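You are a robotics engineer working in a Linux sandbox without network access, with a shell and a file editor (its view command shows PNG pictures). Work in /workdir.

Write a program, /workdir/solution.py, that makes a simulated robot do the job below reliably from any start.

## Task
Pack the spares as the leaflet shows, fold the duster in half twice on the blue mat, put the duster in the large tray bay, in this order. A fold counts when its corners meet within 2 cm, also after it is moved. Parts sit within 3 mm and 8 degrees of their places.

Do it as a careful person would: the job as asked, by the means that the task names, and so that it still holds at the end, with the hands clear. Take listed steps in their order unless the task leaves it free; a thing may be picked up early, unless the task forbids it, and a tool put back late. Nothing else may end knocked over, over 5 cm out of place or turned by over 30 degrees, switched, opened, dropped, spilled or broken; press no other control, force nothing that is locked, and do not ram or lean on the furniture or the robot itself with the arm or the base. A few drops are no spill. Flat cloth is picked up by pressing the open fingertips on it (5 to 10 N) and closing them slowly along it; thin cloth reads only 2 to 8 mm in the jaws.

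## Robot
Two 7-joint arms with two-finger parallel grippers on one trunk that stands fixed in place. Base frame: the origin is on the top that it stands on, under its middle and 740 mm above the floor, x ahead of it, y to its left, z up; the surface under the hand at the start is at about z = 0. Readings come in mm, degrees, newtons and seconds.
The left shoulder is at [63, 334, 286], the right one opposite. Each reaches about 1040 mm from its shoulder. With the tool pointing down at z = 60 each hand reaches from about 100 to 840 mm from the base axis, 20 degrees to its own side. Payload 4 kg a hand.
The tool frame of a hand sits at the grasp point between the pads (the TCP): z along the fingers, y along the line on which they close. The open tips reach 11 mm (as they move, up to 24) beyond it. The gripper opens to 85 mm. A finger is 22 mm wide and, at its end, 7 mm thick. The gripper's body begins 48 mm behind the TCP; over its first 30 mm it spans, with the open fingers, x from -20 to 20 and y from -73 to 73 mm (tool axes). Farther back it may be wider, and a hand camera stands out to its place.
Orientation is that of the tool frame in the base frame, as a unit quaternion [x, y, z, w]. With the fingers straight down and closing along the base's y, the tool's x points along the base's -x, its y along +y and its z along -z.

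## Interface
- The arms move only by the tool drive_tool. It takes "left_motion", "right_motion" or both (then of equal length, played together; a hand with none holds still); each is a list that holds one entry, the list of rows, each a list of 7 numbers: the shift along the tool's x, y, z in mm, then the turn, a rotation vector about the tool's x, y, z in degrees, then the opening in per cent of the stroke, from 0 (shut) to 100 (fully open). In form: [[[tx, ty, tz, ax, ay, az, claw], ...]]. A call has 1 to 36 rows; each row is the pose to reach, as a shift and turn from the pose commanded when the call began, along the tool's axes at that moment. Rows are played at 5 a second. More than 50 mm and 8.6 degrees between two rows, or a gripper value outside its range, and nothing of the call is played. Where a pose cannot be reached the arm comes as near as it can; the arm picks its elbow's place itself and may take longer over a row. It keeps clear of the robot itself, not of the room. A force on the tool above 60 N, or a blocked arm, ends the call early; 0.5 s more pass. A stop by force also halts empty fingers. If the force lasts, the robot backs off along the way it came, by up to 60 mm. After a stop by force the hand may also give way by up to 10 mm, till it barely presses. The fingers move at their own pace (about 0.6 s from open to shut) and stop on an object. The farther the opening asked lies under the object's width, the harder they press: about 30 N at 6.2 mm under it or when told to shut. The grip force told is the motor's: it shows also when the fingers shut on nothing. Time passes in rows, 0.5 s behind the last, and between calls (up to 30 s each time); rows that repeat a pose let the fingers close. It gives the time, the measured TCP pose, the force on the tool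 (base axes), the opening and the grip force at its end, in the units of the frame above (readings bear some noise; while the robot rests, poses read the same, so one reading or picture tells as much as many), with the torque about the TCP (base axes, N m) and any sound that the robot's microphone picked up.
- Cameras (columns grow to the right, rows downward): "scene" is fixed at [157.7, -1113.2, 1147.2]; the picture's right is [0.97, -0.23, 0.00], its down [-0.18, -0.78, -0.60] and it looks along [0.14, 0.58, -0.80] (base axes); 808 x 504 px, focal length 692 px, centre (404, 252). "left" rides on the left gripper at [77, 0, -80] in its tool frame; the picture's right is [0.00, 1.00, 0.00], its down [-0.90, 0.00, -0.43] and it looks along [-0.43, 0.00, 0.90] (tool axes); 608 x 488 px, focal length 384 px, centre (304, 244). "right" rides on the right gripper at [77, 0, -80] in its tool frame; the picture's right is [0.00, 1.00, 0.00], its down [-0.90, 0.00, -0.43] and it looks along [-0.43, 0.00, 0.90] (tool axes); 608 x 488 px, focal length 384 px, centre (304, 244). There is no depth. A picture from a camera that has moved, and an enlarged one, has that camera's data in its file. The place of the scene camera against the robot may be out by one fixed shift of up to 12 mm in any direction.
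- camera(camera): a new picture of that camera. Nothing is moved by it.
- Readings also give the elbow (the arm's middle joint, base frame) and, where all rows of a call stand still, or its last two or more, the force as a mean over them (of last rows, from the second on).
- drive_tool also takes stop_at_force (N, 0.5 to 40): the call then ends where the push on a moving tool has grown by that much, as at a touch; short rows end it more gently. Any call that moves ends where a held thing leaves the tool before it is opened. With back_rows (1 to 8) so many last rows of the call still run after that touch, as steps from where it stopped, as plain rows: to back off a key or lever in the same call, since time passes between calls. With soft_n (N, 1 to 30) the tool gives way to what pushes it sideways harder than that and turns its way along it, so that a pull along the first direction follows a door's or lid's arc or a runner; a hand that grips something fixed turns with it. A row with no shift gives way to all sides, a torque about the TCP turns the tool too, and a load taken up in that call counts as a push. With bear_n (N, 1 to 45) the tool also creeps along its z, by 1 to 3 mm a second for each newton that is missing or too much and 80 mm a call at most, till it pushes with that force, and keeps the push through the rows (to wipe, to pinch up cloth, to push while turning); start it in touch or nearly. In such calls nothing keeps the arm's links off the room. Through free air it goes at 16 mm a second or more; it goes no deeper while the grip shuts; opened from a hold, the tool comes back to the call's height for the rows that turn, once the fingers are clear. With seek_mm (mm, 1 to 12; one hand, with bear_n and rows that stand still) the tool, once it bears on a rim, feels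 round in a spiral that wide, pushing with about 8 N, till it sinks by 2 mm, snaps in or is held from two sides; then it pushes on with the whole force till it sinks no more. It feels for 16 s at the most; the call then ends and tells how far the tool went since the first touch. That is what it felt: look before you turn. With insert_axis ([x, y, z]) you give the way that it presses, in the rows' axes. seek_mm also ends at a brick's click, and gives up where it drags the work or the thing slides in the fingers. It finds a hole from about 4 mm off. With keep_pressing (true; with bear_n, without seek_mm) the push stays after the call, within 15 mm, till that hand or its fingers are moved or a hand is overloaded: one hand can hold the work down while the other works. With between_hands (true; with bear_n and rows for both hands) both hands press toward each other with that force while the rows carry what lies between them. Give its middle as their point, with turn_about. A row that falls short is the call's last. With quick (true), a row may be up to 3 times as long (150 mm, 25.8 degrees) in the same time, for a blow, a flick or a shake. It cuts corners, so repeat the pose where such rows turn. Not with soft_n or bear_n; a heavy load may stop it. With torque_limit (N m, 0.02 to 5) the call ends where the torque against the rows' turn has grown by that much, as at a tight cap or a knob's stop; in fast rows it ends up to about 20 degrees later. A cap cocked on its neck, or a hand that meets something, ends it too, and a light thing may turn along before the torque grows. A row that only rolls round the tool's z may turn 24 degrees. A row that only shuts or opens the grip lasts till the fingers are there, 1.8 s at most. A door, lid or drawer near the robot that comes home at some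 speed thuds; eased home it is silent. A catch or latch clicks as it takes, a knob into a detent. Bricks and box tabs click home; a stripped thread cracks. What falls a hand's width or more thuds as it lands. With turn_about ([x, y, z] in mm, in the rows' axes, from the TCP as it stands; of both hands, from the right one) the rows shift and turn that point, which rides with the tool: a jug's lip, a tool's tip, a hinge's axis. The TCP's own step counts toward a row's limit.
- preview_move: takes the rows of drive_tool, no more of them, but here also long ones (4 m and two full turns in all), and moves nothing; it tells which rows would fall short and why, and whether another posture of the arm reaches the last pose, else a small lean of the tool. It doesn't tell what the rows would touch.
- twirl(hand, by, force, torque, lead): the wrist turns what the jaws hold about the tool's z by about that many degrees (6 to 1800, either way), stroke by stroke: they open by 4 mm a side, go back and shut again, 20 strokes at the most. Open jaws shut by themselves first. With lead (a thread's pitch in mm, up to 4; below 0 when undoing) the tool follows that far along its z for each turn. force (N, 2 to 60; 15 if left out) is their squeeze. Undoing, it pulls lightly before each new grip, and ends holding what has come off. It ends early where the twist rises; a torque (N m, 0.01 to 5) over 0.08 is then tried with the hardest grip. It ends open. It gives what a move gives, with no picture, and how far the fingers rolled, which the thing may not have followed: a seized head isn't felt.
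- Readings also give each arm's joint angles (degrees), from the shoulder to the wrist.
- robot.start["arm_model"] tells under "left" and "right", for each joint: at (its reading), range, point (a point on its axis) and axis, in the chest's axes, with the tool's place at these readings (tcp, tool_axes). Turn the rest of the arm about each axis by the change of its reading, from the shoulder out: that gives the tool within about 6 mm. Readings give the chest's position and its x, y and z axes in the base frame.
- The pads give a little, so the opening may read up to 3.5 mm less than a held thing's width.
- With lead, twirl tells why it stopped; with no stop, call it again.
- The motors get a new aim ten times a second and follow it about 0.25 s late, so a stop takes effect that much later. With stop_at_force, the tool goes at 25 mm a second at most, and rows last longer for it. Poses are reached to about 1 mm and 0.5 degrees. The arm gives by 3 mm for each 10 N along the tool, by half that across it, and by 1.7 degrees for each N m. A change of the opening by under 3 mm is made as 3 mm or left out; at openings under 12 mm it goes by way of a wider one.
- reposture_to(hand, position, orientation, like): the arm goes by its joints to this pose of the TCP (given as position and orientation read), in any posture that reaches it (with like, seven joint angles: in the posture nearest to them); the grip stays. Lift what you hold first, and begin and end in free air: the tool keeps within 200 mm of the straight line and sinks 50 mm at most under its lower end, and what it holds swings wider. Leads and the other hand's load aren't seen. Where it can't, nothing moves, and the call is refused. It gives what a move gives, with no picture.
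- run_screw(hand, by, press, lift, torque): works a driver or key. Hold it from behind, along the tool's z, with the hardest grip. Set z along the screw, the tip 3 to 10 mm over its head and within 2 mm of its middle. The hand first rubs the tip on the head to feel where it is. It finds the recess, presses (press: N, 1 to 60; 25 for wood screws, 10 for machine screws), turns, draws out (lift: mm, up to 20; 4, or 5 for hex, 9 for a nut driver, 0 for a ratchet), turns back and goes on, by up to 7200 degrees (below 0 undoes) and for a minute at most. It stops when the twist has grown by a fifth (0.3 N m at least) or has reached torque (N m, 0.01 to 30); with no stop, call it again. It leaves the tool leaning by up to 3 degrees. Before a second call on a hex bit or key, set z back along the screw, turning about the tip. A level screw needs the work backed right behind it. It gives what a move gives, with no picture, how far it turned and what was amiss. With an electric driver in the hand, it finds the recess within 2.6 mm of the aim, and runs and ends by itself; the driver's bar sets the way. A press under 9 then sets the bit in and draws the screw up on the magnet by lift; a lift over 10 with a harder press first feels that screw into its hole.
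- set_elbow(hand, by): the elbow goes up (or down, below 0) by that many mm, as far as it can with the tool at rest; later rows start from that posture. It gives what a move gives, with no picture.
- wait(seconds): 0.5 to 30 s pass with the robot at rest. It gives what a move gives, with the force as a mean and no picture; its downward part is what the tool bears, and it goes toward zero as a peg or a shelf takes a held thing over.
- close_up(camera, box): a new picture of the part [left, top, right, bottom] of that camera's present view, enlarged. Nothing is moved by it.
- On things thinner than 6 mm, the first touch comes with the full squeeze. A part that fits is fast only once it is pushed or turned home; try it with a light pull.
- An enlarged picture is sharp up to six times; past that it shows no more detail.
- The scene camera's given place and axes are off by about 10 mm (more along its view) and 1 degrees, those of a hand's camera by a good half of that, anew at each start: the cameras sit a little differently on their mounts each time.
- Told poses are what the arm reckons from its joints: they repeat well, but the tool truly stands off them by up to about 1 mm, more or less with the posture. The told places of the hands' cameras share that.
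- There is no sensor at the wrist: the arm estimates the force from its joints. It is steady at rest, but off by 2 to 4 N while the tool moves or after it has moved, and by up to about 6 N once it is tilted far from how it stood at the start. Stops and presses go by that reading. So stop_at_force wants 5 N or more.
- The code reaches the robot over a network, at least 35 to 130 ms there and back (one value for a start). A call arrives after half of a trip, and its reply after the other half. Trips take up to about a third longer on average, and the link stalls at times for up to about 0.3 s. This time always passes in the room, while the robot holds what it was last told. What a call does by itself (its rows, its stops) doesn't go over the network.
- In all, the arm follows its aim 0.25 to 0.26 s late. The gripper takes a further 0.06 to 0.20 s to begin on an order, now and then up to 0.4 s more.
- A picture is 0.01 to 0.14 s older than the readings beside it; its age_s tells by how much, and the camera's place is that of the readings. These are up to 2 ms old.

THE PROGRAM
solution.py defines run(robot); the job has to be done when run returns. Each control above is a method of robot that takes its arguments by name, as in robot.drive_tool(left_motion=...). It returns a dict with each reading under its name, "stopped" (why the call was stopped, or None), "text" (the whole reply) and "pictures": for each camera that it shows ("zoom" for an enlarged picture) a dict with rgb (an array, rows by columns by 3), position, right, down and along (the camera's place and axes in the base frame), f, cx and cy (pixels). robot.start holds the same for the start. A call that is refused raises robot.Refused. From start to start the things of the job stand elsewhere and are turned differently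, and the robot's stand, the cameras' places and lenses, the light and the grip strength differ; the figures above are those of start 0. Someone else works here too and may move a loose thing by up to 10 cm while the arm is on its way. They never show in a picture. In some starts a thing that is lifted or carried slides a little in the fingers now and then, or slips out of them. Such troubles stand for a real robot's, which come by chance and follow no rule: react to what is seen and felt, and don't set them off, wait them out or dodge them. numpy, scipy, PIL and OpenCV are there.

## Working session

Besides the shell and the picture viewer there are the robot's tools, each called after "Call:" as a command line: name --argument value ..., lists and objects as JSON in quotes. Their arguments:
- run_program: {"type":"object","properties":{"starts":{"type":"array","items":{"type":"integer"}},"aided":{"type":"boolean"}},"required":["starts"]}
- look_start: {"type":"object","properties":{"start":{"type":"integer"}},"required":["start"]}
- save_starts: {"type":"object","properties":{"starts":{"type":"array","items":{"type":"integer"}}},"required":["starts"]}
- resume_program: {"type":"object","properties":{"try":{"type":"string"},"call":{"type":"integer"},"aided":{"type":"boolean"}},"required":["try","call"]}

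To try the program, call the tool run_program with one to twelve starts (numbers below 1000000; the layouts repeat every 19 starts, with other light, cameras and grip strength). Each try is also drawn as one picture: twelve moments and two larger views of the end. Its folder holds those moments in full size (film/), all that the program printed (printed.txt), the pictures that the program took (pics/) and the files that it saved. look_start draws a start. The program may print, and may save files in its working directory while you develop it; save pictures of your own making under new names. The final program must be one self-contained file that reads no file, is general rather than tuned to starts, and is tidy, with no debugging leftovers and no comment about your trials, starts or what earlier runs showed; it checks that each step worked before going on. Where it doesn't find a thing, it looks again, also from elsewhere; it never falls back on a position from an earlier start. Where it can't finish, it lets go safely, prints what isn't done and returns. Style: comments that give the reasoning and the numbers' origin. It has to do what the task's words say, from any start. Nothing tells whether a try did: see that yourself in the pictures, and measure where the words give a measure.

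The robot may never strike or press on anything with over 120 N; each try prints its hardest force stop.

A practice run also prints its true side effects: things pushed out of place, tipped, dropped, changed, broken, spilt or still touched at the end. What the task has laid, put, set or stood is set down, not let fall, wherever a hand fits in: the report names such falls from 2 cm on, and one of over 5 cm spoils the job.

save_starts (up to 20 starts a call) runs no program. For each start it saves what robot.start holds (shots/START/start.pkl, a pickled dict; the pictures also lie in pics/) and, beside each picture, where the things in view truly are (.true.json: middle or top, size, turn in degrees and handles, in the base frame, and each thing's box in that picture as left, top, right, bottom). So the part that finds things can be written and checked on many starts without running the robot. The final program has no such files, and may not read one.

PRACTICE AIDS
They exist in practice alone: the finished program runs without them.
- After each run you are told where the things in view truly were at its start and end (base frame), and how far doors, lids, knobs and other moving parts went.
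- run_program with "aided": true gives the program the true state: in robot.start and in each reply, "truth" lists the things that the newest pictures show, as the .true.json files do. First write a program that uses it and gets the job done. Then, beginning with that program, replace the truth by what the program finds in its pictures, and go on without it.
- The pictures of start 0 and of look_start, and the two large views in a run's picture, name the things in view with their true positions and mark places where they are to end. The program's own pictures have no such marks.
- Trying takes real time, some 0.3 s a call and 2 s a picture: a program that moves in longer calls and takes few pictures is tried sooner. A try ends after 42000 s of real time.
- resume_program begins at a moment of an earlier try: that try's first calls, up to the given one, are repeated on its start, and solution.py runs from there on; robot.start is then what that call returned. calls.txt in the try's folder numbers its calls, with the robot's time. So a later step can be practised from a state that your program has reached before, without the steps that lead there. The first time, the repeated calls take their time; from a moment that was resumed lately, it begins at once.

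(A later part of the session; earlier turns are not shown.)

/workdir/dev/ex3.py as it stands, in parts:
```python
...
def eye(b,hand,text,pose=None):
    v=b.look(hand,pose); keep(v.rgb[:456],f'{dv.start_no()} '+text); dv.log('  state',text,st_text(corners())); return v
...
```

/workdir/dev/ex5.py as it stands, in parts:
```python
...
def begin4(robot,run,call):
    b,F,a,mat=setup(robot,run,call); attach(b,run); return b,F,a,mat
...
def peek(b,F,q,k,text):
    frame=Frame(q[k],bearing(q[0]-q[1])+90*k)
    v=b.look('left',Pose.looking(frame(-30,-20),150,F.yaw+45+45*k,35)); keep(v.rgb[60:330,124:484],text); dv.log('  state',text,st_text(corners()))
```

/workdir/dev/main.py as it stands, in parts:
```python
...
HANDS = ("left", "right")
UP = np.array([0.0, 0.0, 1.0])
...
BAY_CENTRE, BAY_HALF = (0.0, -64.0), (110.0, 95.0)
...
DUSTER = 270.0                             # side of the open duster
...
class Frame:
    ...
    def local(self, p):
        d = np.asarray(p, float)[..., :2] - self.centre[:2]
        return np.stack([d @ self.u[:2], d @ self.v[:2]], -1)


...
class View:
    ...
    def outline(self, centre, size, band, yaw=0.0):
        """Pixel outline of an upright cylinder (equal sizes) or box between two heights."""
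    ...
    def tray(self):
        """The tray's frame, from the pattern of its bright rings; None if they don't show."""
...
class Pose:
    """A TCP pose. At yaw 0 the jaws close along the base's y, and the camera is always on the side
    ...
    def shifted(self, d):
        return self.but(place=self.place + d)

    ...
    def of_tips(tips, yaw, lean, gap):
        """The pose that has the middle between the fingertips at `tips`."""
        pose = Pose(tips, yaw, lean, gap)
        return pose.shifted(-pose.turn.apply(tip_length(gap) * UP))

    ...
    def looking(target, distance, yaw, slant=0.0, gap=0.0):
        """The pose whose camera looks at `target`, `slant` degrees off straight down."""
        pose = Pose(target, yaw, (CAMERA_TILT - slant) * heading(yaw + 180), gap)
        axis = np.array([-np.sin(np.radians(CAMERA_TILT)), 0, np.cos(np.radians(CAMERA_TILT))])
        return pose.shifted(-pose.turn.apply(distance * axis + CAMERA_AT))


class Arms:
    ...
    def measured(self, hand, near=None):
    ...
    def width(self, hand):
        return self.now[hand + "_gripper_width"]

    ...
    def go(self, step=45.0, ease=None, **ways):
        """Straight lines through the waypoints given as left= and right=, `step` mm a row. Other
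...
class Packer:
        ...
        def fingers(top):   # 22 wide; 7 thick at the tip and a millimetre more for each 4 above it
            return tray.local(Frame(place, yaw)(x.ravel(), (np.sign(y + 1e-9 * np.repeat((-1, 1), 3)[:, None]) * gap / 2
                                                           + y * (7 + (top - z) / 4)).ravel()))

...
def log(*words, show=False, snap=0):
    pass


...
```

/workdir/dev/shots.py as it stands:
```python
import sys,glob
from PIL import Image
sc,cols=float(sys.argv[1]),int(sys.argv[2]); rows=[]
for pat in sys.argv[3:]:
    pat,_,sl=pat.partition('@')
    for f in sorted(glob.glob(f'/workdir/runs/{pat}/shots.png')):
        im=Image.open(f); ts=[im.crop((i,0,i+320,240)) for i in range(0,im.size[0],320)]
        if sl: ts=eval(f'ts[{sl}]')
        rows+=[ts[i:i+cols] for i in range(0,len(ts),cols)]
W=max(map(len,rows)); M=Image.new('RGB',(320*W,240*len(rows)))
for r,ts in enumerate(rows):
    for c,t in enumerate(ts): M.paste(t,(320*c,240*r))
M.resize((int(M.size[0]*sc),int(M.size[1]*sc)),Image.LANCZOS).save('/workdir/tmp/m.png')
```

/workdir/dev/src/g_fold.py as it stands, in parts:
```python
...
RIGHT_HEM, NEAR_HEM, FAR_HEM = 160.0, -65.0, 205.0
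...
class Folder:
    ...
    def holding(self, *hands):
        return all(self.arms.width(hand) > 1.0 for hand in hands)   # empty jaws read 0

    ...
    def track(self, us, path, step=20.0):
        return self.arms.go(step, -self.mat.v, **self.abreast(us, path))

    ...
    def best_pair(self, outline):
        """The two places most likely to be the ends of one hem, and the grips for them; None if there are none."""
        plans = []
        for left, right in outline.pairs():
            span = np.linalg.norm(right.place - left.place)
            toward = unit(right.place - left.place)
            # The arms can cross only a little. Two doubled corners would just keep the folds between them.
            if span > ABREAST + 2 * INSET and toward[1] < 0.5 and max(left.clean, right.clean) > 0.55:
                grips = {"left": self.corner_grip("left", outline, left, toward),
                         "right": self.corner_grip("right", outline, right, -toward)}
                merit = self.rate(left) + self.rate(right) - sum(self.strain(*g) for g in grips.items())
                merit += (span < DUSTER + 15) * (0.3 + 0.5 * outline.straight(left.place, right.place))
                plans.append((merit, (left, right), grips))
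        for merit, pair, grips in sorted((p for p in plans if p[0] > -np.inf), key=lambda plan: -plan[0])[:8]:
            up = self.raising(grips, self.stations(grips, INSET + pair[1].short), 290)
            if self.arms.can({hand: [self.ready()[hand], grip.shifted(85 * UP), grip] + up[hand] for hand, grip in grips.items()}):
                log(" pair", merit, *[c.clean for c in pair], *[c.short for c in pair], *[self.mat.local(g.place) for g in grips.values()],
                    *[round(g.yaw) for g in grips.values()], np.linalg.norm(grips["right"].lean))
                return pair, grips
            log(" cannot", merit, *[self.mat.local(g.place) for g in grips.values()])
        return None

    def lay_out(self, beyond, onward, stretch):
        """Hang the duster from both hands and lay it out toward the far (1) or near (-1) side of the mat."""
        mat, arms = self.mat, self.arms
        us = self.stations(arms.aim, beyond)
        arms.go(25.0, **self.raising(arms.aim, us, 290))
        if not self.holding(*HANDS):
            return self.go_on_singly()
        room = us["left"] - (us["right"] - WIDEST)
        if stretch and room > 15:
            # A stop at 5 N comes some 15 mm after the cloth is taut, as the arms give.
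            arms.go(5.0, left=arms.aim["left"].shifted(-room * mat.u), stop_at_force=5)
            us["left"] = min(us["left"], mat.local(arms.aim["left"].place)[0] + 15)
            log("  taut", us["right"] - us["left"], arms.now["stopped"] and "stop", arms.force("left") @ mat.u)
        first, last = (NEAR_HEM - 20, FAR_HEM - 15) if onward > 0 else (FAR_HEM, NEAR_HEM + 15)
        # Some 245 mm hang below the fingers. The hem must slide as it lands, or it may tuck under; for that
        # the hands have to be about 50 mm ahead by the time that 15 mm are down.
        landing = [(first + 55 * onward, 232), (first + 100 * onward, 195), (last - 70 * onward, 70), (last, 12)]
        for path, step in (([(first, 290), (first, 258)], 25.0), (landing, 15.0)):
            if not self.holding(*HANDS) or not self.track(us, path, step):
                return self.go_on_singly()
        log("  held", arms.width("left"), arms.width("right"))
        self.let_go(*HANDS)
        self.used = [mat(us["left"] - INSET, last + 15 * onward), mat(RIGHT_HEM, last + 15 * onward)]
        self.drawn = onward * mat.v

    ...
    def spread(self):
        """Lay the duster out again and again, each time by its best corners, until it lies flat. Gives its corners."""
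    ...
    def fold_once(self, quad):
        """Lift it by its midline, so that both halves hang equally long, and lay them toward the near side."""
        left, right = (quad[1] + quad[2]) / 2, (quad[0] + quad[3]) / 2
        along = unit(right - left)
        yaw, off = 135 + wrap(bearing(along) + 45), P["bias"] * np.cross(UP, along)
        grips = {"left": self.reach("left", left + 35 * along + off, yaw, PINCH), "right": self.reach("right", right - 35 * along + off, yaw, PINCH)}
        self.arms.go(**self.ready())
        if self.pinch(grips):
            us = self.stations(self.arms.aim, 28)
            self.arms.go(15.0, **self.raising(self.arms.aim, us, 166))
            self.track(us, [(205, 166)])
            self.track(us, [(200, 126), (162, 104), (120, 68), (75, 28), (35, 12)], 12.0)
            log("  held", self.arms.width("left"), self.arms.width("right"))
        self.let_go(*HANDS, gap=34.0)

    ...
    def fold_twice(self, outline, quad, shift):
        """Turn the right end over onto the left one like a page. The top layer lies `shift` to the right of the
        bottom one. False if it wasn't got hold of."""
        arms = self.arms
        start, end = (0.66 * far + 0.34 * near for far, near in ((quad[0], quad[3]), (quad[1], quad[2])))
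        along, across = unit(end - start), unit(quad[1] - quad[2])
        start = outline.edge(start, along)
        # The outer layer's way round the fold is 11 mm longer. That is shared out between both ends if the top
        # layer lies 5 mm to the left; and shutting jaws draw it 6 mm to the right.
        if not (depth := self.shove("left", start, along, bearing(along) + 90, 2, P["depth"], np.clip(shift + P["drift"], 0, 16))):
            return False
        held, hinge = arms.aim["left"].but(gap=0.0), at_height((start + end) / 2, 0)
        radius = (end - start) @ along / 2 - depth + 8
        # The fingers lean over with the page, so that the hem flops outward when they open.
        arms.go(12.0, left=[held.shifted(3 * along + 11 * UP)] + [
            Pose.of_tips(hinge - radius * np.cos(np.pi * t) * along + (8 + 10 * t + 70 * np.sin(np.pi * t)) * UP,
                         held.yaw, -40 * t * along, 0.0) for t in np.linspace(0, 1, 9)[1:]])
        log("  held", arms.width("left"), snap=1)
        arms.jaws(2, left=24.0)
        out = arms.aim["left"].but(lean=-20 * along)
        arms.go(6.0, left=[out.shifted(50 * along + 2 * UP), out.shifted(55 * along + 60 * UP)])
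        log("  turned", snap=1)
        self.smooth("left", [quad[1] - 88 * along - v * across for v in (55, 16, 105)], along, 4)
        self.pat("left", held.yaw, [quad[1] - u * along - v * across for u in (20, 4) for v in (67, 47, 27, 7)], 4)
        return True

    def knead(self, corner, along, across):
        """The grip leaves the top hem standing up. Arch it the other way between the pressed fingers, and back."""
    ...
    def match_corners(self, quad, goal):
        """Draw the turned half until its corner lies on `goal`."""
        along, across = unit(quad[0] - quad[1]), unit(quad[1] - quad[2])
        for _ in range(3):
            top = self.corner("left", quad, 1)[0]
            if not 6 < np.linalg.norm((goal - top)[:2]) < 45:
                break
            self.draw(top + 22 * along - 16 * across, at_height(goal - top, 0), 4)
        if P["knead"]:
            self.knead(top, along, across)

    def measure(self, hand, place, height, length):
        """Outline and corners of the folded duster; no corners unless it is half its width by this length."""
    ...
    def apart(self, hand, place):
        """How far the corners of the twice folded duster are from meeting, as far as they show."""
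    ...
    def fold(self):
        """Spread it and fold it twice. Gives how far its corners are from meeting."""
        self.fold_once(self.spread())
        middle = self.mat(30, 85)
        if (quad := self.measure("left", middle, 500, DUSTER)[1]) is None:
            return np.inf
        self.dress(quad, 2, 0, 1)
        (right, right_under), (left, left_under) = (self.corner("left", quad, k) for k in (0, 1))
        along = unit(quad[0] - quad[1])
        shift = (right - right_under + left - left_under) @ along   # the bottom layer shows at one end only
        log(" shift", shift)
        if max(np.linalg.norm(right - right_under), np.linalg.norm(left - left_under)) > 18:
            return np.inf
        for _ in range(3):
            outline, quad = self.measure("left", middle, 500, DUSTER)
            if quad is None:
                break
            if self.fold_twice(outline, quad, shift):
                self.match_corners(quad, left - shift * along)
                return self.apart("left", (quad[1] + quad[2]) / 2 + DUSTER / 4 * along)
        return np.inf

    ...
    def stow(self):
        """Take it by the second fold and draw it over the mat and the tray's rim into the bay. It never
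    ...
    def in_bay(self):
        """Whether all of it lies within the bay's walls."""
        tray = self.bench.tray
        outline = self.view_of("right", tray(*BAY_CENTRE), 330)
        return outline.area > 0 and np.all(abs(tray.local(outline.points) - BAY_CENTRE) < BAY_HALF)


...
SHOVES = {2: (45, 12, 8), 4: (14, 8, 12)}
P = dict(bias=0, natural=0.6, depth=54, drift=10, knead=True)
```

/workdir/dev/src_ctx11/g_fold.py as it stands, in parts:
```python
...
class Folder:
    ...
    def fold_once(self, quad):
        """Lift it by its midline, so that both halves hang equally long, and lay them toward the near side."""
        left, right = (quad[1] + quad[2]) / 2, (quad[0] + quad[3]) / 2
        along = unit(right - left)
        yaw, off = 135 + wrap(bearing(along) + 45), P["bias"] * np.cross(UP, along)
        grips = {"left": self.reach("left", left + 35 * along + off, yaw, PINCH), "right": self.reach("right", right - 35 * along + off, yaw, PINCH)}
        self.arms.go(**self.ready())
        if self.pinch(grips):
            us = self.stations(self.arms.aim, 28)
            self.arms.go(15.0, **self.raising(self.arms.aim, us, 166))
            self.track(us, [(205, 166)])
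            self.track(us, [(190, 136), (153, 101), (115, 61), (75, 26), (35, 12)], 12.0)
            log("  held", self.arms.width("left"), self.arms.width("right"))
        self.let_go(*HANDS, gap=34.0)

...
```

```bash
cd /workdir && cat dev/dv.py dev/cl.py dev/ex.py dev/t.sh dev/lays.py; sed -n 1,80p dev/ex5.py; nproc
```

```text
import sys,os,pickle,re; sys.path.insert(0,'/workdir/dev')
import numpy as np, importlib, main
importlib.reload(main)
np.set_printoptions(precision=1,suppress=True,linewidth=170)
def fmt(w):
    if isinstance(w,(float,np.floating)): return f'{w:.2f}'.rstrip('0').rstrip('.')
    return str(w)
LOG=[]; BENCH=[]
SNAP=[None]
def log(*w,show=False,snap=0):
    if snap and SNAP[0]: w=(*w,SNAP[0](w[0],snap))
    s=' '.join(map(fmt,w)); LOG.append(s)
    with open('log.txt','a') as f: f.write(f'[{CALLS[0]}] '+s+'\n')
    if (show and not QUIET) or VERBOSE: print(s)
    if BENCH and BENCH[0].tray is not None:
        b=BENCH[0]; pickle.dump(dict(mount=b.mount,white=b.white,tray=(b.tray.centre,b.tray.yaw),mat=b.mat and (b.mat.centre,b.mat.yaw)),open('bench.pkl','wb'))
VERBOSE=False; QUIET=False; CALLS=[0]
main.log=log
_init=main.Bench.__init__
class Counted:
    def __init__(s,r): s._r=r
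    def __getattr__(s,k):
        a=getattr(s._r,k)
        if not callable(a) or k=='Refused': return a
        def f(*x,**y):
            CALLS[0]+=1; r=a(*x,**y)
            if 'left_joint angles' in r:
                with open('joints.txt','a') as fj: fj.write(f"{CALLS[0]} "+' | '.join(' '.join(f'{x:.0f}' for x in (*r[h+'_position'],))+' : '+' '.join(f'{x:.0f}' for x in r[h+'_joint angles']) for h in main.HANDS)+'\n')
            if k=='drive_tool':
                st=r['stopped']; note=[]
                if st and 'as was asked' not in st: note.append(st[:150])
                for h in main.HANDS:
                    F=np.array(r[h+'_contact_force'])
                    if np.linalg.norm(F)>12: note.append(f'{h} F {F}')
                    if r[h+'_elbow'][2]<260: note.append(f"{h} elbow {r[h+'_elbow']}")
                note+=[f'{q}: {str(r[q])[:100]}' for q in r if not q.startswith(('stops so far','left_','right_','chest','time_s','text','truth','pictures','stopped','left joints allow','right joints allow'))]
                if note: log('  !!',*note)
            return r
        return f
def init(s,robot): _init(s,Counted(robot)); BENCH[:]=[s]
main.Bench.__init__=init
def start_no(): return int(re.search(r'start(\d+)',os.getcwd()).group(1))
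def restore(robot,run,call=0):
    """Bench with the calibration of an earlier try, for resume_program"""
    b=main.Bench(robot); d=pickle.load(open(f'/workdir/runs/{run}/bench.pkl','rb')); CALLS[0]=call
    b.mount,b.white,b.tray=d['mount'],d['white'],main.Frame(*d['tray']); b.mat=d['mat'] and main.Frame(*d['mat'])
    return b
_play=main.Arms.play
def play(s,rows,**o):
    ok=_play(s,rows,**o)
    if not ok and not s.now['stopped']: log('  !! short',*[(h[0],(s.measured(h).place-r[-1].place).round().tolist()) for h,r in rows.items()])
    return ok
main.Arms.play=play
"""dev: tiles of every duster outline with truth, choices"""
import sys; sys.path.insert(0,'/workdir/dev')
import dv, pickle, numpy as np, cv2; from dv import main
from main import *
from PIL import Image
TILES=[]; DATA=[]; TRUTH=[None]; MAT=[None]
def px(p):
    u,v=MAT[0].local(p).T; return np.stack([(290-v)*.5,(250-u)*.5],-1).round().astype(int)
def tile(view):
    m=MAT[0]; u,v=np.meshgrid(250-np.arange(230)*2.,290-np.arange(210)*2.,indexing='ij')
    if m.local(view.place)[0]>260: u=u+220; v=v-120
    q=view.project(m(u,v,5)).astype(np.float32)
    return np.ascontiguousarray(np.clip(cv2.remap(view.rgb,q[...,0],q[...,1],cv2.INTER_LINEAR),0,255).astype(np.uint8))
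def save():
    if TILES: Image.fromarray(np.hstack(TILES)).save('tiles.png')
    pickle.dump(DATA,open('looks.pkl','wb'))
_look=Bench.look
def look(s,hand,pose=None):
    if pose is not None: s.arms.go(**{hand:pose})
    r=s.robot.camera(camera=hand); TRUTH[0]=next((t for t in r.get('truth',[]) if t['name']=='duster'),None)
    return View(r['pictures'][hand],s.mount[hand],s.white[hand])
Bench.look=look
def spread_of(C): return max(np.linalg.norm(a-b) for a in C for b in C)
_view_of=Folder.view_of
_view_tail=Folder.view_tail
def view_of(s,hand=None,place=None,height=None):
    o=_view_of(s,hand,place,height) if hand else _view_tail(s); MAT[0]=s.mat; t=tile(o.view); T=TRUTH[0]; C=None
    if T and 'own_corners' in T:
        C=np.array(T['own_corners']); main.log(' truth',' '.join(','.join(str(int(round(x))) for x in c) for c in np.c_[s.mat.local(C),C[:,2]]),f'|{spread_of(C):.0f}',T['lies_open'])
        for p in px(C+(s.mat.u*-220+s.mat.v*120)*(s.mat.local(o.view.place)[0]>260)): cv2.circle(t,tuple(map(int,p)),2,(0,255,0),-1)
    cv2.putText(t,f"{dv.start_no()}:{dv.CALLS[0]} {o.area/729:.0f}%",(2,11),0,.4,(255,255,255),1,cv2.LINE_AA)
    TILES.append(t); DATA.append((dv.CALLS[0],C,T and T.get('lies_open'),list(s.sure),list(s.used))); save()
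    return o
Folder.view_of=view_of; Folder.view_tail=view_of
_pinch=Folder.pinch
def pinch(s,grips,*a,**k):
    if TILES:
        for h,g in grips.items():
            c=g.place+g.turn.apply(22*UP); d=heading(g.yaw+90)*g.gap/2
            cv2.line(TILES[-1],*[tuple(map(int,px(c+k*d))) for k in(1,-1)],(0,255,255) if h=='left' else (255,0,255),1)
        save()
    return _pinch(s,grips,*a,**k)
Folder.pinch=pinch
"""dev: experiment helpers"""
import sys,os,re; sys.path.insert(0,'/workdir/dev')
import dv, cl, main, numpy as np, cv2
from main import *
from PIL import Image
def variant(vs,first):
    return vs[(int(re.search(r'runs/(\d+)_',os.getcwd()).group(1))-first)%len(vs)]
SHOTS=[]
def keep(im,text='',size=(320,240)):
    im=cv2.resize(np.clip(im,0,255).astype(np.uint8),size,interpolation=cv2.INTER_AREA)
    cv2.putText(im,text,(2,12),0,.45,(255,255,255),1,cv2.LINE_AA); SHOTS.append(im)
    Image.fromarray(np.hstack(SHOTS)).save('shots.png')
def zoom(b,hand,target,half,text=''):
    pic=b.robot.camera(camera=hand)['pictures'][hand] if not hasattr(b,'_v') else None
    v=View(pic,b.mount[hand]); x,y=v.project(target); s=half*v.f/np.linalg.norm(target-v.place)
    box=[int(max(x-s*4/3,0)),int(max(y-s,0)),int(min(x+s*4/3,607)),int(min(y+s,487))]
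    r=b.robot.close_up(camera=hand,box=box); keep(r['pictures']['zoom']['rgb'],text); return r
def truth(b,r=None):
    r=r or b.robot.camera(camera='scene')
    t=next((t for t in r.get('truth',[]) if t['name']=='duster'),None)
    if not t or 'own_corners' not in t: return None
    C=np.array(t['own_corners']); return np.c_[b.mat.local(C),C[:,2]]
def show(C): return 'none' if C is None else ' '.join(','.join(str(int(round(x))) for x in c) for c in C)+f' |{cl.spread_of(C):.0f}'
def setup(robot,run,call):
    b=dv.restore(robot,run,call); a=b.arms
    for h in HANDS: a.aim[h]=a.measured(h,135).but(gap=a.width(h) if a.width(h)>12 else 0)
    return b,Folder(b),a,b.mat
def hem_at(o,p,inward):
    f=Frame(p,bearing(inward)); x,y=f.local(o.points).T
    m=(abs(y)<11)&(abs(x)<45); return f(np.median(x[m]),0,CLOTH_TOP)
def shove2(b,hem,inward,yaw,G,roll,force,out=8,hand='right',step=4):
    a=b.arms; w=G+out; yaw=135+wrap(yaw-135)
    g=Pose.of_tips(hem+(G-w/2)*inward,yaw,roll*inward,w)
    way=heading(yaw)*np.sign(heading(yaw)@(SHOULDER[hand]-hem))
    for _ in range(3): g=Pose.of_tips(hem+(G-w/2)*inward,yaw,Pose(g.place,yaw,roll*inward).eased(hand,way).lean,w)
    a.go(**{hand:g.shifted(60*UP)}); a.go(15.,**{hand:g.shifted(12*UP)}); a.touch(hand,21)
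    gaps=[w,w,w,*np.arange(w-step,12.5,-step),0,0,0]
    a.play({hand:[a.aim[hand].shifted(inward*(w-max(x,8))/2).but(gap=x) for x in gaps]},bear_n=force)
    return g,w
def unshove(b,g,w,inward,hand='right'):
    a=b.arms; p=a.aim[hand]
    a.play({hand:[p.shifted(-inward*(x-4)/2+1*UP).but(gap=x) for x in (14,22,30,w)]}); a.lift(70,hand,step=15)
def top(F,p,text,h=330,hand='left'):
    F.bench.park('left' if hand=='right' else 'right')
    o=F.view_of(hand,p,h); keep(o.view.plan(o.view.rgb,Frame(p,F.mat.yaw+90),8,160,1)[40:280],text); return o
SV=[]
def side(b,p,text,k=1):
    if not SV: SV.append(View(b.robot.camera(camera='scene')['pictures']['scene']))
    x,y=SV[0].project(p)
    r=b.robot.close_up(camera='scene',box=[int(x-80*k),int(y-60*k),int(x+80*k),int(y+60*k)]); keep(r['pictures']['zoom']['rgb'],text); print(text,show(truth(b,r)),b.arms.width('right'))
def shove3(b,hem,inward,yaw,G,h,force,end=0,look=None,out=8,r0=None,hand='right'):
    """roll grows so that both tips stay down on a step of h mm"""
    a=b.arms; w=G+out; yaw=135+wrap(yaw-135)
    way=heading(yaw)*np.sign(heading(yaw)@(SHOULDER[hand]-hem))
    def pose(x):
        roll=r0 if r0 is not None else np.degrees(h/(max(x,14)+7)); tips=at_height(hem,MAT_TOP+h/2)+(G-max(x,8)/2)*inward
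        g=Pose.of_tips(tips,yaw,roll*inward,x)
        for _ in range(3): g=Pose.of_tips(tips,yaw,Pose(g.place,yaw,roll*inward).eased(hand,way).lean,x)
        return g
    g=pose(w)
    a.go(**{hand:g.shifted(60*UP)}); a.go(15.,**{hand:g.shifted(12*UP)}); a.touch(hand,21)
    gaps=[w,w,w,*np.arange(w-4,max(12.5,end),-4),end,end,end]
    parts=[gaps] if look is None else [[x for x in gaps if lo<=x<hi] for hi,lo in((99,36),(36,22),(22,13),(13,0))]
    for part in parts:
        dz=a.aim[hand].place[2]-pose(a.aim[hand].gap).place[2]
        a.play({hand:[pose(x).shifted(dz*UP) for x in part]},bear_n=force)
        if look: look(part[-1])
    return g,w
def pat(F,*ps,n=10,yaw=225,hand='right'):
    a=F.arms
    for p in ps:
        a.go(**{hand:F.reach(hand,at_height(p,45),yaw)}); a.go(10.,**{hand:F.reach(hand,at_height(p,12),yaw)}); a.touch(hand,14,n); a.lift(70,hand,step=20)
FLAT={0:75,13:122,4:159,6:129}
def corner_err(b,q):
    """true corners against the quad's: (du,dv outward-positive, z)"""
    C=truth(b)
    if C is None: return 'none'
    Q=b.mat.local(q); out=[]
    for k in range(4):
        i=np.linalg.norm(C[:,:2]-Q[k],axis=1).argmin(); s=np.sign(Q[k]-Q.mean(0))
        out.append(','.join(str(int(round(x))) for x in (*((C[i,:2]-Q[k])*s),C[i,2])))
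    return '  '.join(out)
def zooms(b,o,ps,half,hand='left',text=''):
    v=o.view
    for p in ps:
        x,y=v.project(p); s=half*v.f/np.linalg.norm(p-v.place)
        r=b.robot.close_up(camera=hand,box=[int(max(x-s*4/3,0)),int(max(y-s,0)),int(min(x+s*4/3,607)),int(min(y+s,487))]); keep(r['pictures']['zoom']['rgb'],text)
def snaps(b,k=1.0):
    """scene close-up + truth at each log(..., snap=1)"""
    def snap(text,v):
        if v!=1: keep(v.rgb[130:430,104:504],f'{dv.start_no()}'+text); return ''
        if not SV: SV.append(View(b.robot.camera(camera='scene')['pictures']['scene']))
        p=b.arms.measured('right').place.copy(); p[2]=max(p[2]-90,15); x,y=SV[0].project(p)
        r=b.robot.close_up(camera='scene',box=[int(x-80*k),int(y-60*k),int(x+80*k),int(y+60*k)]); keep(r['pictures']['zoom']['rgb'],f'{dv.start_no()}'+text)
        return show(truth(b,r))
    dv.SNAP[0]=snap
    _m=Folder.measure
    def measure(s,hand,place,height,*x,**y):
        o,q=_m(s,hand,place,height,*x,**y)
        c=q.mean(0); big=max(lengths(q))>200
        im=o.view.plan(o.view.rgb,Frame(c,s.mat.yaw-90),8,200 if big else 107,1.25 if big else 2/3)
        keep(im[40:280,::-1],f'{dv.start_no()} top'); return o,q
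    Folder.measure=measure
def sidev(b,p,text,k=1):
    if not SV: SV.append(View(b.robot.camera(camera='scene')['pictures']['scene']))
    x,y=SV[0].project(p)
    r=b.robot.close_up(camera='scene',box=[int(x-80*k),int(y-60*k),int(x+80*k),int(y+60*k)]); keep(r['pictures']['zoom']['rgb'],f'{dv.start_no()} '+text)
    C=truth(b,r); return C
ORDER=[None]
def order(C):
    """B_right,T_right,T_left,B_left from a half-fold: c_i neighbours in the list are hem neighbours"""
    r=[i for i in range(4) if C[i,0]>C[:,0].mean()]; l=[i for i in range(4) if i not in r]
    nb=lambda i:[j for j in l if (j-i)%2][0]
    r.sort(key=lambda i:C[i,2]+C[nb(i),2]); ORDER[0]=[r[0],r[1],nb(r[1]),nb(r[0])]
def rep(b,p,text,hand='left',pic=True):
    C=sidev(b,p,text) if pic else truth(b)
    if C is None: print(text,'none'); return
    if ORDER[0] is None: order(C)
    C=C[ORDER[0]]; i=lambda v:','.join(str(int(round(x))) for x in v)
    print(f'{text}: Br {i(C[0])} Tr{i(C[1]-C[0])} Bl {i(C[3])} Tl{i(C[2]-C[3])} |{cl.spread_of(C):.0f} w{b.arms.width(hand)}')
    return C
def line(b,r=None):
    C=truth(b,r)
    if C is None: return 'none'
    if ORDER[0] is None: order(C)
    C=C[ORDER[0]]; i=lambda v:','.join(str(int(round(x))) for x in v)
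    return f'Br {i(C[0])} Tr{i(C[1]-C[0])} Bl {i(C[3])} Tl{i(C[2]-C[3])} |{cl.spread_of(C):.0f}'
def snaps2(b,k=1.0):
    def snap(text,v):
        if v!=1: keep(v.rgb[:456],f'{dv.start_no()}'+text); return ''
        if not SV: SV.append(View(b.robot.camera(camera='scene')['pictures']['scene']))
        h=min(HANDS,key=lambda h:np.linalg.norm((b.arms.measured(h).place-b.mat(120,60,100))*(1,1,2))*(0.3 if b.arms.width(h)>1 else 1))
        p=b.arms.measured(h).place.copy(); p[2]=max(p[2]*0.5-10,15); x,y=SV[0].project(p)
        r=b.robot.close_up(camera='scene',box=[int(x-80*k),int(y-60*k),int(x+80*k),int(y+60*k)]); keep(r['pictures']['zoom']['rgb'],f'{dv.start_no()}'+text)
        return line(b,r)
    dv.SNAP[0]=snap
    _m=Folder.measure
    def measure(s,hand,place,height,*x,**y):
        o,q=_m(s,hand,place,height,*x,**y)
        c=q.mean(0); big=max(lengths(q))>200
        im=o.view.plan(o.view.rgb,Frame(c,s.mat.yaw-90),8,200 if big else 107,1.25 if big else 2/3)
        keep(im[40:280,::-1][::-1,::-1].copy() if 0 else im[40:280,::-1],f'{dv.start_no()} top')
        T=cl.TRUTH[0]
        if T and 'own_corners' in T: dv.log('  state',line(b,{'truth':[T]}))
        return o,q
    Folder.measure=measure
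def tail(n=14):
    print('\n'.join(l for l in dv.LOG if not l.startswith((' truth',' measure')))[-1500:])
#!/bin/bash
# t.sh glob [regex]: cloth log lines
for r in /workdir/runs/$1; do echo "== ${r##*/}"; grep -E "${2:-truth|measure|held|askew|no pat|raised|shove|shut|hung|open|turned|!!}" $r/log.txt | grep -v '!! [a-z]* F \[[^]]*\]\( right F [^]]*\]\)\?$' | sed -E "s/  */ /g; s/\[ /[/g; s/ \]/]/g; s/([0-9][0-9])\.[0-9]* /\1 /g; s/\.[0-9]*\]/]/g" | cut -c1-${3:-150}; done
import re,glob,sys,numpy as np
rows=[]
for pat in sys.argv[1:]:
  for f in sorted(glob.glob(f'runs/{pat}/log.txt')):
    L=open(f).read().split('\n'); area=0; pend=None
    for l in L:
        n=[float(x) for x in re.findall(r'-?\d+\.?\d*',l)][1:]
        if ' truth ' in l: T=np.array(n[:12]).reshape(4,3)
        if ' flat?' in l:
            if pend:
                o=np.argsort(T[:,1]); ok=all(abs(np.array(n[1:5])-270)<13) and n[0]>.9
                rows.append((f.split('/')[1][:3],pend,f"{f.split('/')[1][9:]:>2} {area:.2f}>{n[0]:.2f} sides {n[2]:.0f},{n[4]:.0f} sh {max(n[5:9]):.0f} v {T[o[:2],1].mean():.0f}..{T[o[2:],1].mean():.0f}",ok and max(n[5:10])<12,ok,n[0],(n[2]+n[4])/2,T[o[:2],1].mean(),T[o[2:],1].mean())); pend=None
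            area=n[0]
        if '  pair' in l and area>.85:
            lv,rv=n[6],n[8]; pend='far' if min(lv,rv)>130 else 'near' if max(lv,rv)<20 else 'side'
for key in sorted({r[:2] for r in rows}):
    R=[r for r in rows if r[:2]==key]; a=np.array([r[5:] for r in R])
    print(key,len(R),'clean',sum(r[3] for r in R),'square',sum(r[4] for r in R),'median area,len,near,far',np.median(a,axis=0).round(2), 'lens',np.sort(a[:,1]).round().astype(int))
"""dev: drag carry by the fold-2 edge"""
from ex3 import *
def begin4(robot,run,call):
    b,F,a,mat=setup(robot,run,call); attach(b,run); return b,F,a,mat
def nose(b,F,o,q,depth,share=.5,force=8,level=14,out=12):
    a=F.arms; step=4*LAYER
    inward=unit(q[1]+q[2]-q[0]-q[3]); hem=o.edge(share*q[0]+(1-share)*q[3],inward); yaw=135+wrap(bearing(inward)-90-135)
    rows=[Pose.of_tips(at_height(hem,MAT_TOP+step/2)+(depth-max(g,8)/2)*inward,yaw,np.degrees(step/(max(g,level)+7))*inward,g) for g in closing(depth+out)]
    b.park('left'); a.go(right=rows[0].shifted(60*UP)); a.go(15.,right=rows[0].shifted(14*UP)); a.touch('right',23)
    sunk=(a.aim['right'].place-rows[0].place)[2]*UP
    a.play({'right':[p.shifted(sunk) for p in rows]},bear_n=force)
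    dv.log('  clamped',sunk[2],a.width('right')); side(b,hem+50*inward,'shut')
    return hem+(depth-4)*inward,-inward
def drag(b,F,at,way,lean=25,top=46):
    a=F.arms; tray=b.tray
    def T(p,z,d,l=lean): return Pose.of_tips(at_height(p,z),135+wrap(bearing(d)+90-135),-l*d,0.)
    gate=tray(-150,-45); d=unit(at_height(gate-at-25*way,0)); u=tray.u
    a.go(10.,right=[T(at+3*way,14,way,15),T(at+25*way,24,unit(way+d))]); side(b,at-40*way,'raised')
    a.go(15.,right=[T(at+25*way+50*d,24,d),T(gate-30*d,30,d),T(gate,top,unit(d+u))]); side(b,gate-60*d,'gate')
    a.go(12.,right=[T(tray(-100,-60),top,u),T(tray(-40,-64),top-8,u)]); side(b,tray(-100,-60),'on rim')
    a.go(12.,right=[T(tray(20,-64),24,u),T(tray(78,-64),14,u,20)]); side(b,tray(0,-64),'in')
    a.jaws(3,right=24); a.go(10.,right=a.aim['right'].shifted(8*u+10*UP)); a.lift(120,'right')
    eye(b,'right','end',Pose.looking(tray(0,-64),260,tray.yaw+180,10))
import st
def begin1(robot,run,call):
    b,F,a,mat=setup(robot,run,call); attach(b); return b,F,a,mat
def prelip(b,F,o,q,at=48,depth=48,end=22):
    a=F.arms; al=unit(q[0]-q[3]); inward=np.cross(UP,al); hem=o.edge(q[3]+at*al,inward); yaw=135+wrap(bearing(inward)+90-135)
    rows=[Pose.of_tips(at_height(hem,MAT_TOP+.5)+(depth-max(g,8)/2)*inward,yaw,np.degrees(LAYER/50)*inward,g) for g in closing(depth+8) if g>=end]
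    b.park('right'); a.go(left=rows[0].shifted(60*UP)); a.go(15.,left=rows[0].shifted(12*UP)); a.touch('left',21)
    sunk=(a.aim['left'].place-rows[0].place)[2]*UP
    a.play({'left':[p.shifted(sunk) for p in rows+rows[-1:]]},bear_n=8); side(b,hem+20*inward,'arched',.6)
    a.go(8.,left=[a.aim['left'].shifted(-2*inward+4*UP).but(gap=end+14),a.aim['left'].shifted(40*UP).but(gap=end+14)]); a.lift(110,'left'); side(b,hem+20*inward,'lip',.6)
def jgrip(b,F,o,q,share=.66,depth=30,out=14,lean=0):
    a=F.arms; step=2*LAYER
    start,end=(share*f+(1-share)*n for f,n in((q[0],q[3]),(q[1],q[2]))); along=unit(end-start); length=DUSTER
    hem=end-length*along; yaw=135+wrap(bearing(along)-90-135)
    rows=[Pose.of_tips(at_height(hem,MAT_TOP+step/2)+(depth-max(g,8)/2)*along,yaw,np.degrees(step/(max(g,14)+7))*along,g) for g in closing(depth+out)]
    a.go(left=rows[0].shifted(60*UP)); a.go(15.,left=rows[0].shifted(14*UP)); a.touch('left',23)
    sunk=(a.aim['left'].place-rows[0].place)[2]*UP; eye(b,'left','down')
    a.play({'left':[p.shifted(sunk) for p in rows]},bear_n=8)
    dv.log('  clamped',sunk[2],a.width('left')); eye(b,'left','shut')
    return hem,end,along,yaw
def turn(b,F,hem,end,along,yaw,held=28,arc=62,lean=45,z=16,long=0):
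    a=F.arms; hinge=at_height((hem+end)/2,0); r=DUSTER/2-held
    T=lambda t:Pose.of_tips(hinge-(r+long*t)*np.cos(np.pi*t)*along+(8+z*t+arc*np.sin(np.pi*t))*UP,yaw,-lean*t*t*along,0.)
    a.go(10.,left=[T(t) for t in(.12,.25,.37,.5)]); side(b,hinge+40*UP,'up'); eye(b,'left','up')
    a.go(10.,left=[T(t) for t in(.62,.75,.87,1)]); side(b,hinge+70*along,'over'); eye(b,'left','over')
    a.jaws(2,left=16); p=a.aim['left']
    a.go(5.,left=[p.shifted(32*along+2*UP),p.shifted(25*along+45*UP).but(lean=p.lean*.6)]); a.go(left=Pose(p.place+100*UP,yaw,gap=0.)); side(b,hinge+70*along,'turned',.7)
def knead(F,tip,inward,wide=42,narrow=16,inset=8,layers=4,force=7,hand='left'):
    a=F.arms; yaw=150+wrap(bearing(inward)-60,180)
    P=lambda g:Pose.of_tips(at_height(tip,MAT_TOP+layers*LAYER)+(inset+wide-g/2)*inward,yaw,0*UP,g)
    gaps=[wide,wide,*np.arange(wide-4,narrow,-4),narrow,narrow,*np.arange(narrow+4,wide,4),wide,wide]
    a.go(**{hand:P(wide).shifted(60*UP)}); a.go(8.,**{hand:[P(wide).shifted(z*UP) for z in(16,6,1,-2)]})
    k=gaps.index(narrow)+2
    a.play({hand:[P(g).shifted(-2*UP) for g in gaps[:k]]}); eye(F.bench,hand,'arched')
    a.play({hand:[P(g).shifted(-2*UP) for g in gaps[k:]]+[P(wide).shifted(z*UP) for z in(6,40)]}); a.lift(110,hand)
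def peek(b,F,q,k,text):
    frame=Frame(q[k],bearing(q[0]-q[1])+90*k)
    v=b.look('left',Pose.looking(frame(-30,-20),150,F.yaw+45+45*k,35)); keep(v.rgb[60:330,124:484],text); dv.log('  state',text,st_text(corners()))
2
```

```bash
cd /workdir; grep -n "^P = " -A6 dev/src_ctx11/g_fold.py; cat dev/ex3.py | head -40; cat dev/build.sh
```

```text
547:P = dict(bias=0, level={2: 45, 4: 14}, jam={2: 5.6, 4: 7.5}, trust=True, long=0, arc=70, z=10, lean=40, lean2=20, open=24.0, out=50, up=2, upto=1,
548-         float=5.0, pin=88, lanes=(55, 16, 105), natural=0.6, grips2=((0.66, 50), (0.5, 54), (0.6, 47), (0.5, 57)))
"""dev: fold 2 by a nested midline ridge"""
from st import *
SV=[]
def side(b,p,text,k=1.):
    if not SV: SV.append(View(b.robot.camera(camera='scene')['pictures']['scene']))
    x,y=SV[0].project(p); r=b.robot.close_up(camera='scene',box=[int(x-80*k),int(y-60*k),int(x+80*k),int(y+60*k)])
    keep(r['pictures']['zoom']['rgb'],f'{dv.start_no()} '+text); dv.log('  state',text,st_text(corners(r)))
st_text=text
def eye(b,hand,text,pose=None):
    v=b.look(hand,pose); keep(v.rgb[:456],f'{dv.start_no()} '+text); dv.log('  state',text,st_text(corners())); return v
def order2(b):
    """half fold: T right, B right, B left, T left (by height)"""
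    C=corners(b.robot.camera(camera='scene')); u=b.mat.local(C)[:,0]; r,l=np.argsort(-u)[:2],np.argsort(-u)[2:]
    r=r[np.argsort(-C[r,2])]; l=l[np.argsort(C[l,2])]; ORD[0]=[*r,*l]
def begin(robot,run,call):
    b,F,a,mat=setup(robot,run,call); attach(b); order2(b); return b,F,a,mat
def edge_pose(at,out,yaw,pitch,gap,z):
    """fingers pitched so that their edge on the side `out` is lowest, and lies at `at`, height z"""
    s=np.radians(pitch)
    return Pose.of_tips(at_height(at,z)-11*np.cos(s)*out+11*np.sin(s)*UP,yaw,-pitch*out,gap)
def expose(F,hand,hem,out,yaw,gap,by,pitch=10,inside=12):
    a=F.arms; z=MAT_TOP+2*LAYER
    E=lambda d,h:edge_pose(hem-d*out,out,yaw,pitch,gap,z+h)
    a.go(**{hand:E(inside,60)}); a.go(8.,**{hand:[E(inside,8),E(inside,2),E(inside,-1),E(inside,-1)]})
    a.go(4.,**{hand:[E(inside+by,-1),E(inside+by,-1),E(inside+by,20)]})
def seed(F,hand,hem,out,yaw,gap,inside,pitch=10,force=8,end=0):
    a=F.arms; E=lambda h,g:edge_pose(hem-inside*out,out,yaw,pitch,g,MAT_TOP+LAYER+h)
    a.go(15.,**{hand:E(12,gap)}); a.touch(hand,21); sunk=(a.aim[hand].place-E(0,gap).place)[2]
    a.play({hand:[E(sunk,g) for g in closing(gap) if g>=end]},bear_n=force); dv.log('  seeded',sunk,a.width(hand))
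def hem_line(o,hem,out,half):
    """the silhouette under both fingers"""
    al=np.cross(out,UP); l,r=(o.edge(hem+k*half*al,-out) for k in(-1,1))
    out=np.cross(UP,unit(r-l)); return (l+r)/2,out
def two_seeds(b,F,q,o,gap=76,by=28,inside=7,end=0):
    a=F.arms
    out=unit(q[0]+q[1]-q[2]-q[3]); hem=o.edge((q[0]+q[1])/2,-out); near=o.edge((q[2]+q[3])/2,out); yaw=135+wrap(bearing(out)+180-135)
    expose(F,'left',hem,out,yaw,gap,by)
    v=eye(b,'left','exposed',Pose.looking(hem-20*out,190,yaw,20,gap=gap))
    hem,out2=hem_line(Outline(v,CLOTH_TOP),hem,out,gap/2+3); yaw2=135+wrap(bearing(out2)+180-135)
    seed(F,'left',hem,out2,yaw2,gap,inside,end=end); side(b,hem-60*out,'seed 1')
#!/bin/bash
cat /workdir/dev/src/*.py > /workdir/dev/main.py
```

```bash
cd /workdir && cp -r dev/src dev/src_ctx12 && python3 - <<'E'
import re
p='dev/src/g_fold.py'; s=open(p).read()
old=s[s.index("        first, last = (NEAR_HEM - 20"):s.index("            if not self.holding(*HANDS) or not self.track(us, path, step):")]
new='''        first, last = (NEAR_HEM - 22, FAR_HEM - 15) if onward > 0 else (FAR_HEM + 5, NEAR_HEM + 8)
        # Some 245 mm hang below the fingers. The hands go a little farther than that, so that it ends up taut.
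        for path, step in (([(first, 290), (first, 262)], 25.0), ([(last - 70 * onward, 70), (last, 12)], 15.0)):
'''
s=s.replace(old,new)
s=s.replace('''                plans.append((merit, (left, right), grips))
''','''                if outline.area > 0.85 * DUSTER ** 2:   # from the far side it is laid out best, with the fingers plumb
                    merit += 0.4 * (min(self.mat.local(c.place)[1] for c in (left, right)) > 130)
                plans.append((merit, (left, right), grips))
''')
s=s.replace("[(200, 126), (162, 104), (120, 68), (75, 28), (35, 12)]","[(190, 136), (153, 101), (115, 61), (75, 26), (35, 12)]")
old=s[s.index("        radius = (end - start) @ along / 2 - depth + 8"):s.index('''        log("  held", arms.width("left"), snap=1)''')]
new='''        radius = (end - start) @ along / 2 - depth + P["radius"]
        arms.go(8.0, left=[held.shifted(3 * along + 15 * UP), held.shifted(20 * along + 45 * UP)])
        # The fingers lean over with the page, so that the hem flops outward when they open.
        arms.go(12.0, left=[Pose.of_tips(hinge - radius * np.cos(np.pi * t) * along + (8 + 10 * t + 70 * np.sin(np.pi * t)) * UP,
                                         held.yaw, -40 * t * along, 0.0) for t in np.linspace(0, 1, 9)[2:]])
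'''
s=s.replace(old,new)
s=s.replace('''        log("  held", arms.width("left"), snap=1)''','''        log("  held", arms.width("left"), arms.measured("left").place[2], snap=1)''')
s=s.replace('''        self.fold_once(self.spread())
        middle = self.mat(30, 85)
''','''        self.fold_once(self.spread())
        return self.fold_again()

    def fold_again(self):
        middle = self.mat(30, 85)
''')
s=s.replace("drift=10, knead=True","drift=0, radius=4, knead=True")
s=s.replace("np.clip(shift + P[\"drift\"], 0, 16)","0")
s=s.replace('''        if P["knead"]:
            self.knead(top, along, across)''','''        if P["knead"]:
            self.knead(top, along, across)
            log("  kneaded", snap=1)''')
open(p,'w').write(s)
E
bash dev/build.sh
cat > solution.py <<'E'
import sys; sys.path.insert(0,'/workdir/dev')
from ex5 import *
def run(robot):
    b,F,a,mat=begin4(robot,'143_start5',153)
    d=F.fold_again(); print('apart',d)
    q=F.measure('left',mat(-30,85),330,138)[1]
    if q is not None:
        peek(b,F,q,1,'end')
    print(F.stow(), F.in_bay(), F.apart('right',b.tray(*BAY_CENTRE)))
    eye(b,'right','end',Pose.looking(b.tray(0,-64),260,b.tray.yaw+180,10))
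E
```

```text
(no output)
```

Call:
resume_program --try "143_start5" --call 153 --aided true

```text
start 5: the program ran to its end; ended at 568 s after 114 calls; force stops 0; side effects: none; picture: runs/157_start5/film.png
truly, at the start (base frame, mm): spares tray middle [389.0, -438.0, 12.0], turned -45.0 degrees; red wire nozzle middle [598.0, -586.0, 23.0], turned -48.0 degrees; yellow wire nozzle middle [369.0, -655.0, 23.0], turned -57.0 degrees; green wire nozzle middle [518.0, -644.0, 23.0], turned -29.0 degrees; spare sensor middle [606.0, -453.0, 23.0], turned -54.0 degrees; oil dropper middle [685.0, -488.0, 37.0], turned -16.0 degrees; grease pot middle [466.0, -682.0, 16.0], turned -34.0 degrees; test wire spool middle [532.0, -559.0, 17.0], turned -41.0 degrees; fuse pack middle [566.0, -499.0, 16.0], turned -11.0 degrees; duster middle [184.0, -192.0, 23.0], its own corners [[86.0, -217.0, 16.0], [173.0, -241.0, 5.0], [193.0, -240.0, 18.0], [220.0, -118.0, 4.0]], 24% lying open; blue mat top [159.0, -201.0, 3.0], turned -45.0 degrees; large tray bay top [344.0, -483.0, 4.0], turned -45.0 degrees; leaflet middle [588.0, -138.0, 133.0], turned -33.0 degrees
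truly, at the end (base frame, mm): spares tray middle [389.0, -438.0, 12.0], turned -45.0 degrees; red wire nozzle middle [598.0, -586.0, 23.0], turned -48.0 degrees; yellow wire nozzle middle [369.0, -655.0, 23.0], turned -57.0 degrees; green wire nozzle middle [518.0, -644.0, 23.0], turned -29.0 degrees; spare sensor middle [606.0, -453.0, 23.0], turned -54.0 degrees; oil dropper middle [685.0, -488.0, 37.0], turned -16.0 degrees; grease pot middle [466.0, -682.0, 16.0], turned -34.0 degrees; test wire spool middle [532.0, -559.0, 17.0], turned -41.0 degrees; fuse pack middle [566.0, -499.0, 16.0], turned -11.0 degrees; duster middle [197.0, -103.0, 9.0], its own corners [[208.0, -7.0, 4.0], [209.0, -18.0, 11.0], [196.0, -14.0, 5.0], [199.0, -15.0, 6.0]], 25% lying open; blue mat top [159.0, -201.0, 3.0], turned -45.0 degrees; large tray bay top [344.0, -483.0, 4.0], turned -45.0 degrees; leaflet middle [591.0, -135.0, 133.0], turned -34.0 degrees
apart 11.313333687261407
False False inf
```

```bash
cd /workdir && cat runs/157_start5/log.txt | cut -c1-200; python3 dev/shots.py 1 4 '157_start5'
```

```text
[155]  truth 173,157,11 169,152,5 -105,154,9 -99,159,9 |278 0.5
[155]  measure [278.7 134.2 270.8 137.4] [3.3 5.3 0.2 0.7] 3.75 True 169,152,5 173,157,11 -99,159,9 -105,154,9 |278
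[167]   corner 0 [170.8 159.5] [171.8 159. ] 169,152,5 173,157,11 -99,159,9 -105,154,9 |278
[169]   corner 1 [-100.4  159.5] [-105.4  156.3] 169,152,5 173,157,11 -99,159,9 -105,154,9 |278
[169]  shift 3.97
[171]  truth 173,157,11 169,152,5 -105,154,9 -99,159,9 |278 0.5
[171]  measure [278.4 133.9 271.3 137.2] [3.2 4.  0.8 1. ] 3.46 True 169,152,5 173,157,11 -99,159,9 -105,154,9 |278
[176]   !! left F [ 2.6 -3.3 11.3]
[178]   shoved 54 0.82 5.6 133,144,9 148,128,19 -99,159,9 -105,154,9 |255
[182]   shoved 63 0.82 5.6 117,147,4 135,146,19 -99,159,9 -105,154,9 |240
[183]   !! left F [ 1.2 -0.6 12.5]
[184]   !! left F [ 5.1 -3.8 10.3]
[186]   shoved 70 0.82 4 113,146,4 127,150,16 -99,159,9 -105,154,9 |232
[189]   held 3.6 35 -32,148,19 -29,150,40 -100,158,9 -105,154,10 |82
[192]   turned -42,152,17 -61,153,32 -104,156,10 -105,154,9 |63
[206]   smoothed -105,147,10 -106,163,11 -104,156,8 -106,155,7 |16
[213]   corner 1 [-106.7  150.9] [-105.1  165.7] -106,151,10 -106,164,11 -104,157,8 -106,155,7 |13
[219]   corner 1 [-104.4  159.5] [-103.1  172.2] -103,158,9 -104,170,7 -102,160,6 -105,156,5 |14
[224]   kneaded -100,159,12 -102,170,4 -103,158,6 -106,155,5 |15
[226]  truth -102,170,4 -100,159,12 -106,155,5 -103,158,6 |15 0.28
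[226]  measure [134.6 150.9 139.5 139.9] [ 2.2  3.5 12.6  2.5] 15.66 True -100,159,12 -102,170,4 -103,158,6 -106,155,5 |15
[228]   corner 1 [-101.1  160.7] [-102.3  171.9] -100,159,12 -102,170,4 -103,158,6 -106,155,5 |15
[228]  APART left 11.31 12.88 -100,159,12 -102,170,4 -103,158,6 -106,155,5 |15
[230]  truth -102,170,4 -100,159,12 -106,155,5 -103,158,6 |15 0.28
[230]  measure [135.  152.  140.5 141. ] [ 3.2  2.9 13.   2.2] 11.23 True -100,159,12 -102,170,4 -103,158,6 -106,155,5 |15
[232]   state end -100,159,12 -102,170,4 -103,158,6 -106,155,5 |15
[234]  truth -102,170,4 -100,159,12 -106,155,5 -103,158,6 |15 0.28
[234]  measure [135.  152.5 140.5 140.1] [ 2.6  3.1 12.9  1.9] 10.86 True -100,159,12 -102,170,4 -103,158,6 -106,155,5 |15
[242]   shoved 26 0.86 3.2 -92,158,12 -103,169,6 -103,158,7 -106,155,7 |17
[247]  truth -103,169,5 -94,160,11 -106,155,5 -103,158,6 |14 0.27
[247]  measure [133.3 154.  133.7 137.8] [ 0.9  4.5 10.4  2. ] 9.02 True -94,160,11 -103,169,5 -103,158,6 -106,155,5 |14
[255]   shoved 33 0.45 3.6 -93,161,11 -102,170,4 -103,158,6 -106,157,5 |15
[260]  truth -102,170,4 -94,163,11 -106,157,5 -103,158,6 |15 0.25
[260]  measure [128.5 158.6 130.8 128.9] [ 2.1  7.7 11.6  2.5] 9.88 True -94,163,11 -102,170,4 -103,158,6 -106,157,5 |15
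[262]  truth -102,170,4 -94,163,11 -106,157,5 -103,158,6 |15 0.25
[265]  truth -102,170,4 -94,163,11 -106,157,5 -103,158,6 |15 0.25
[267]   state end -94,163,11 -102,170,4 -103,158,6 -106,157,5 |15
```

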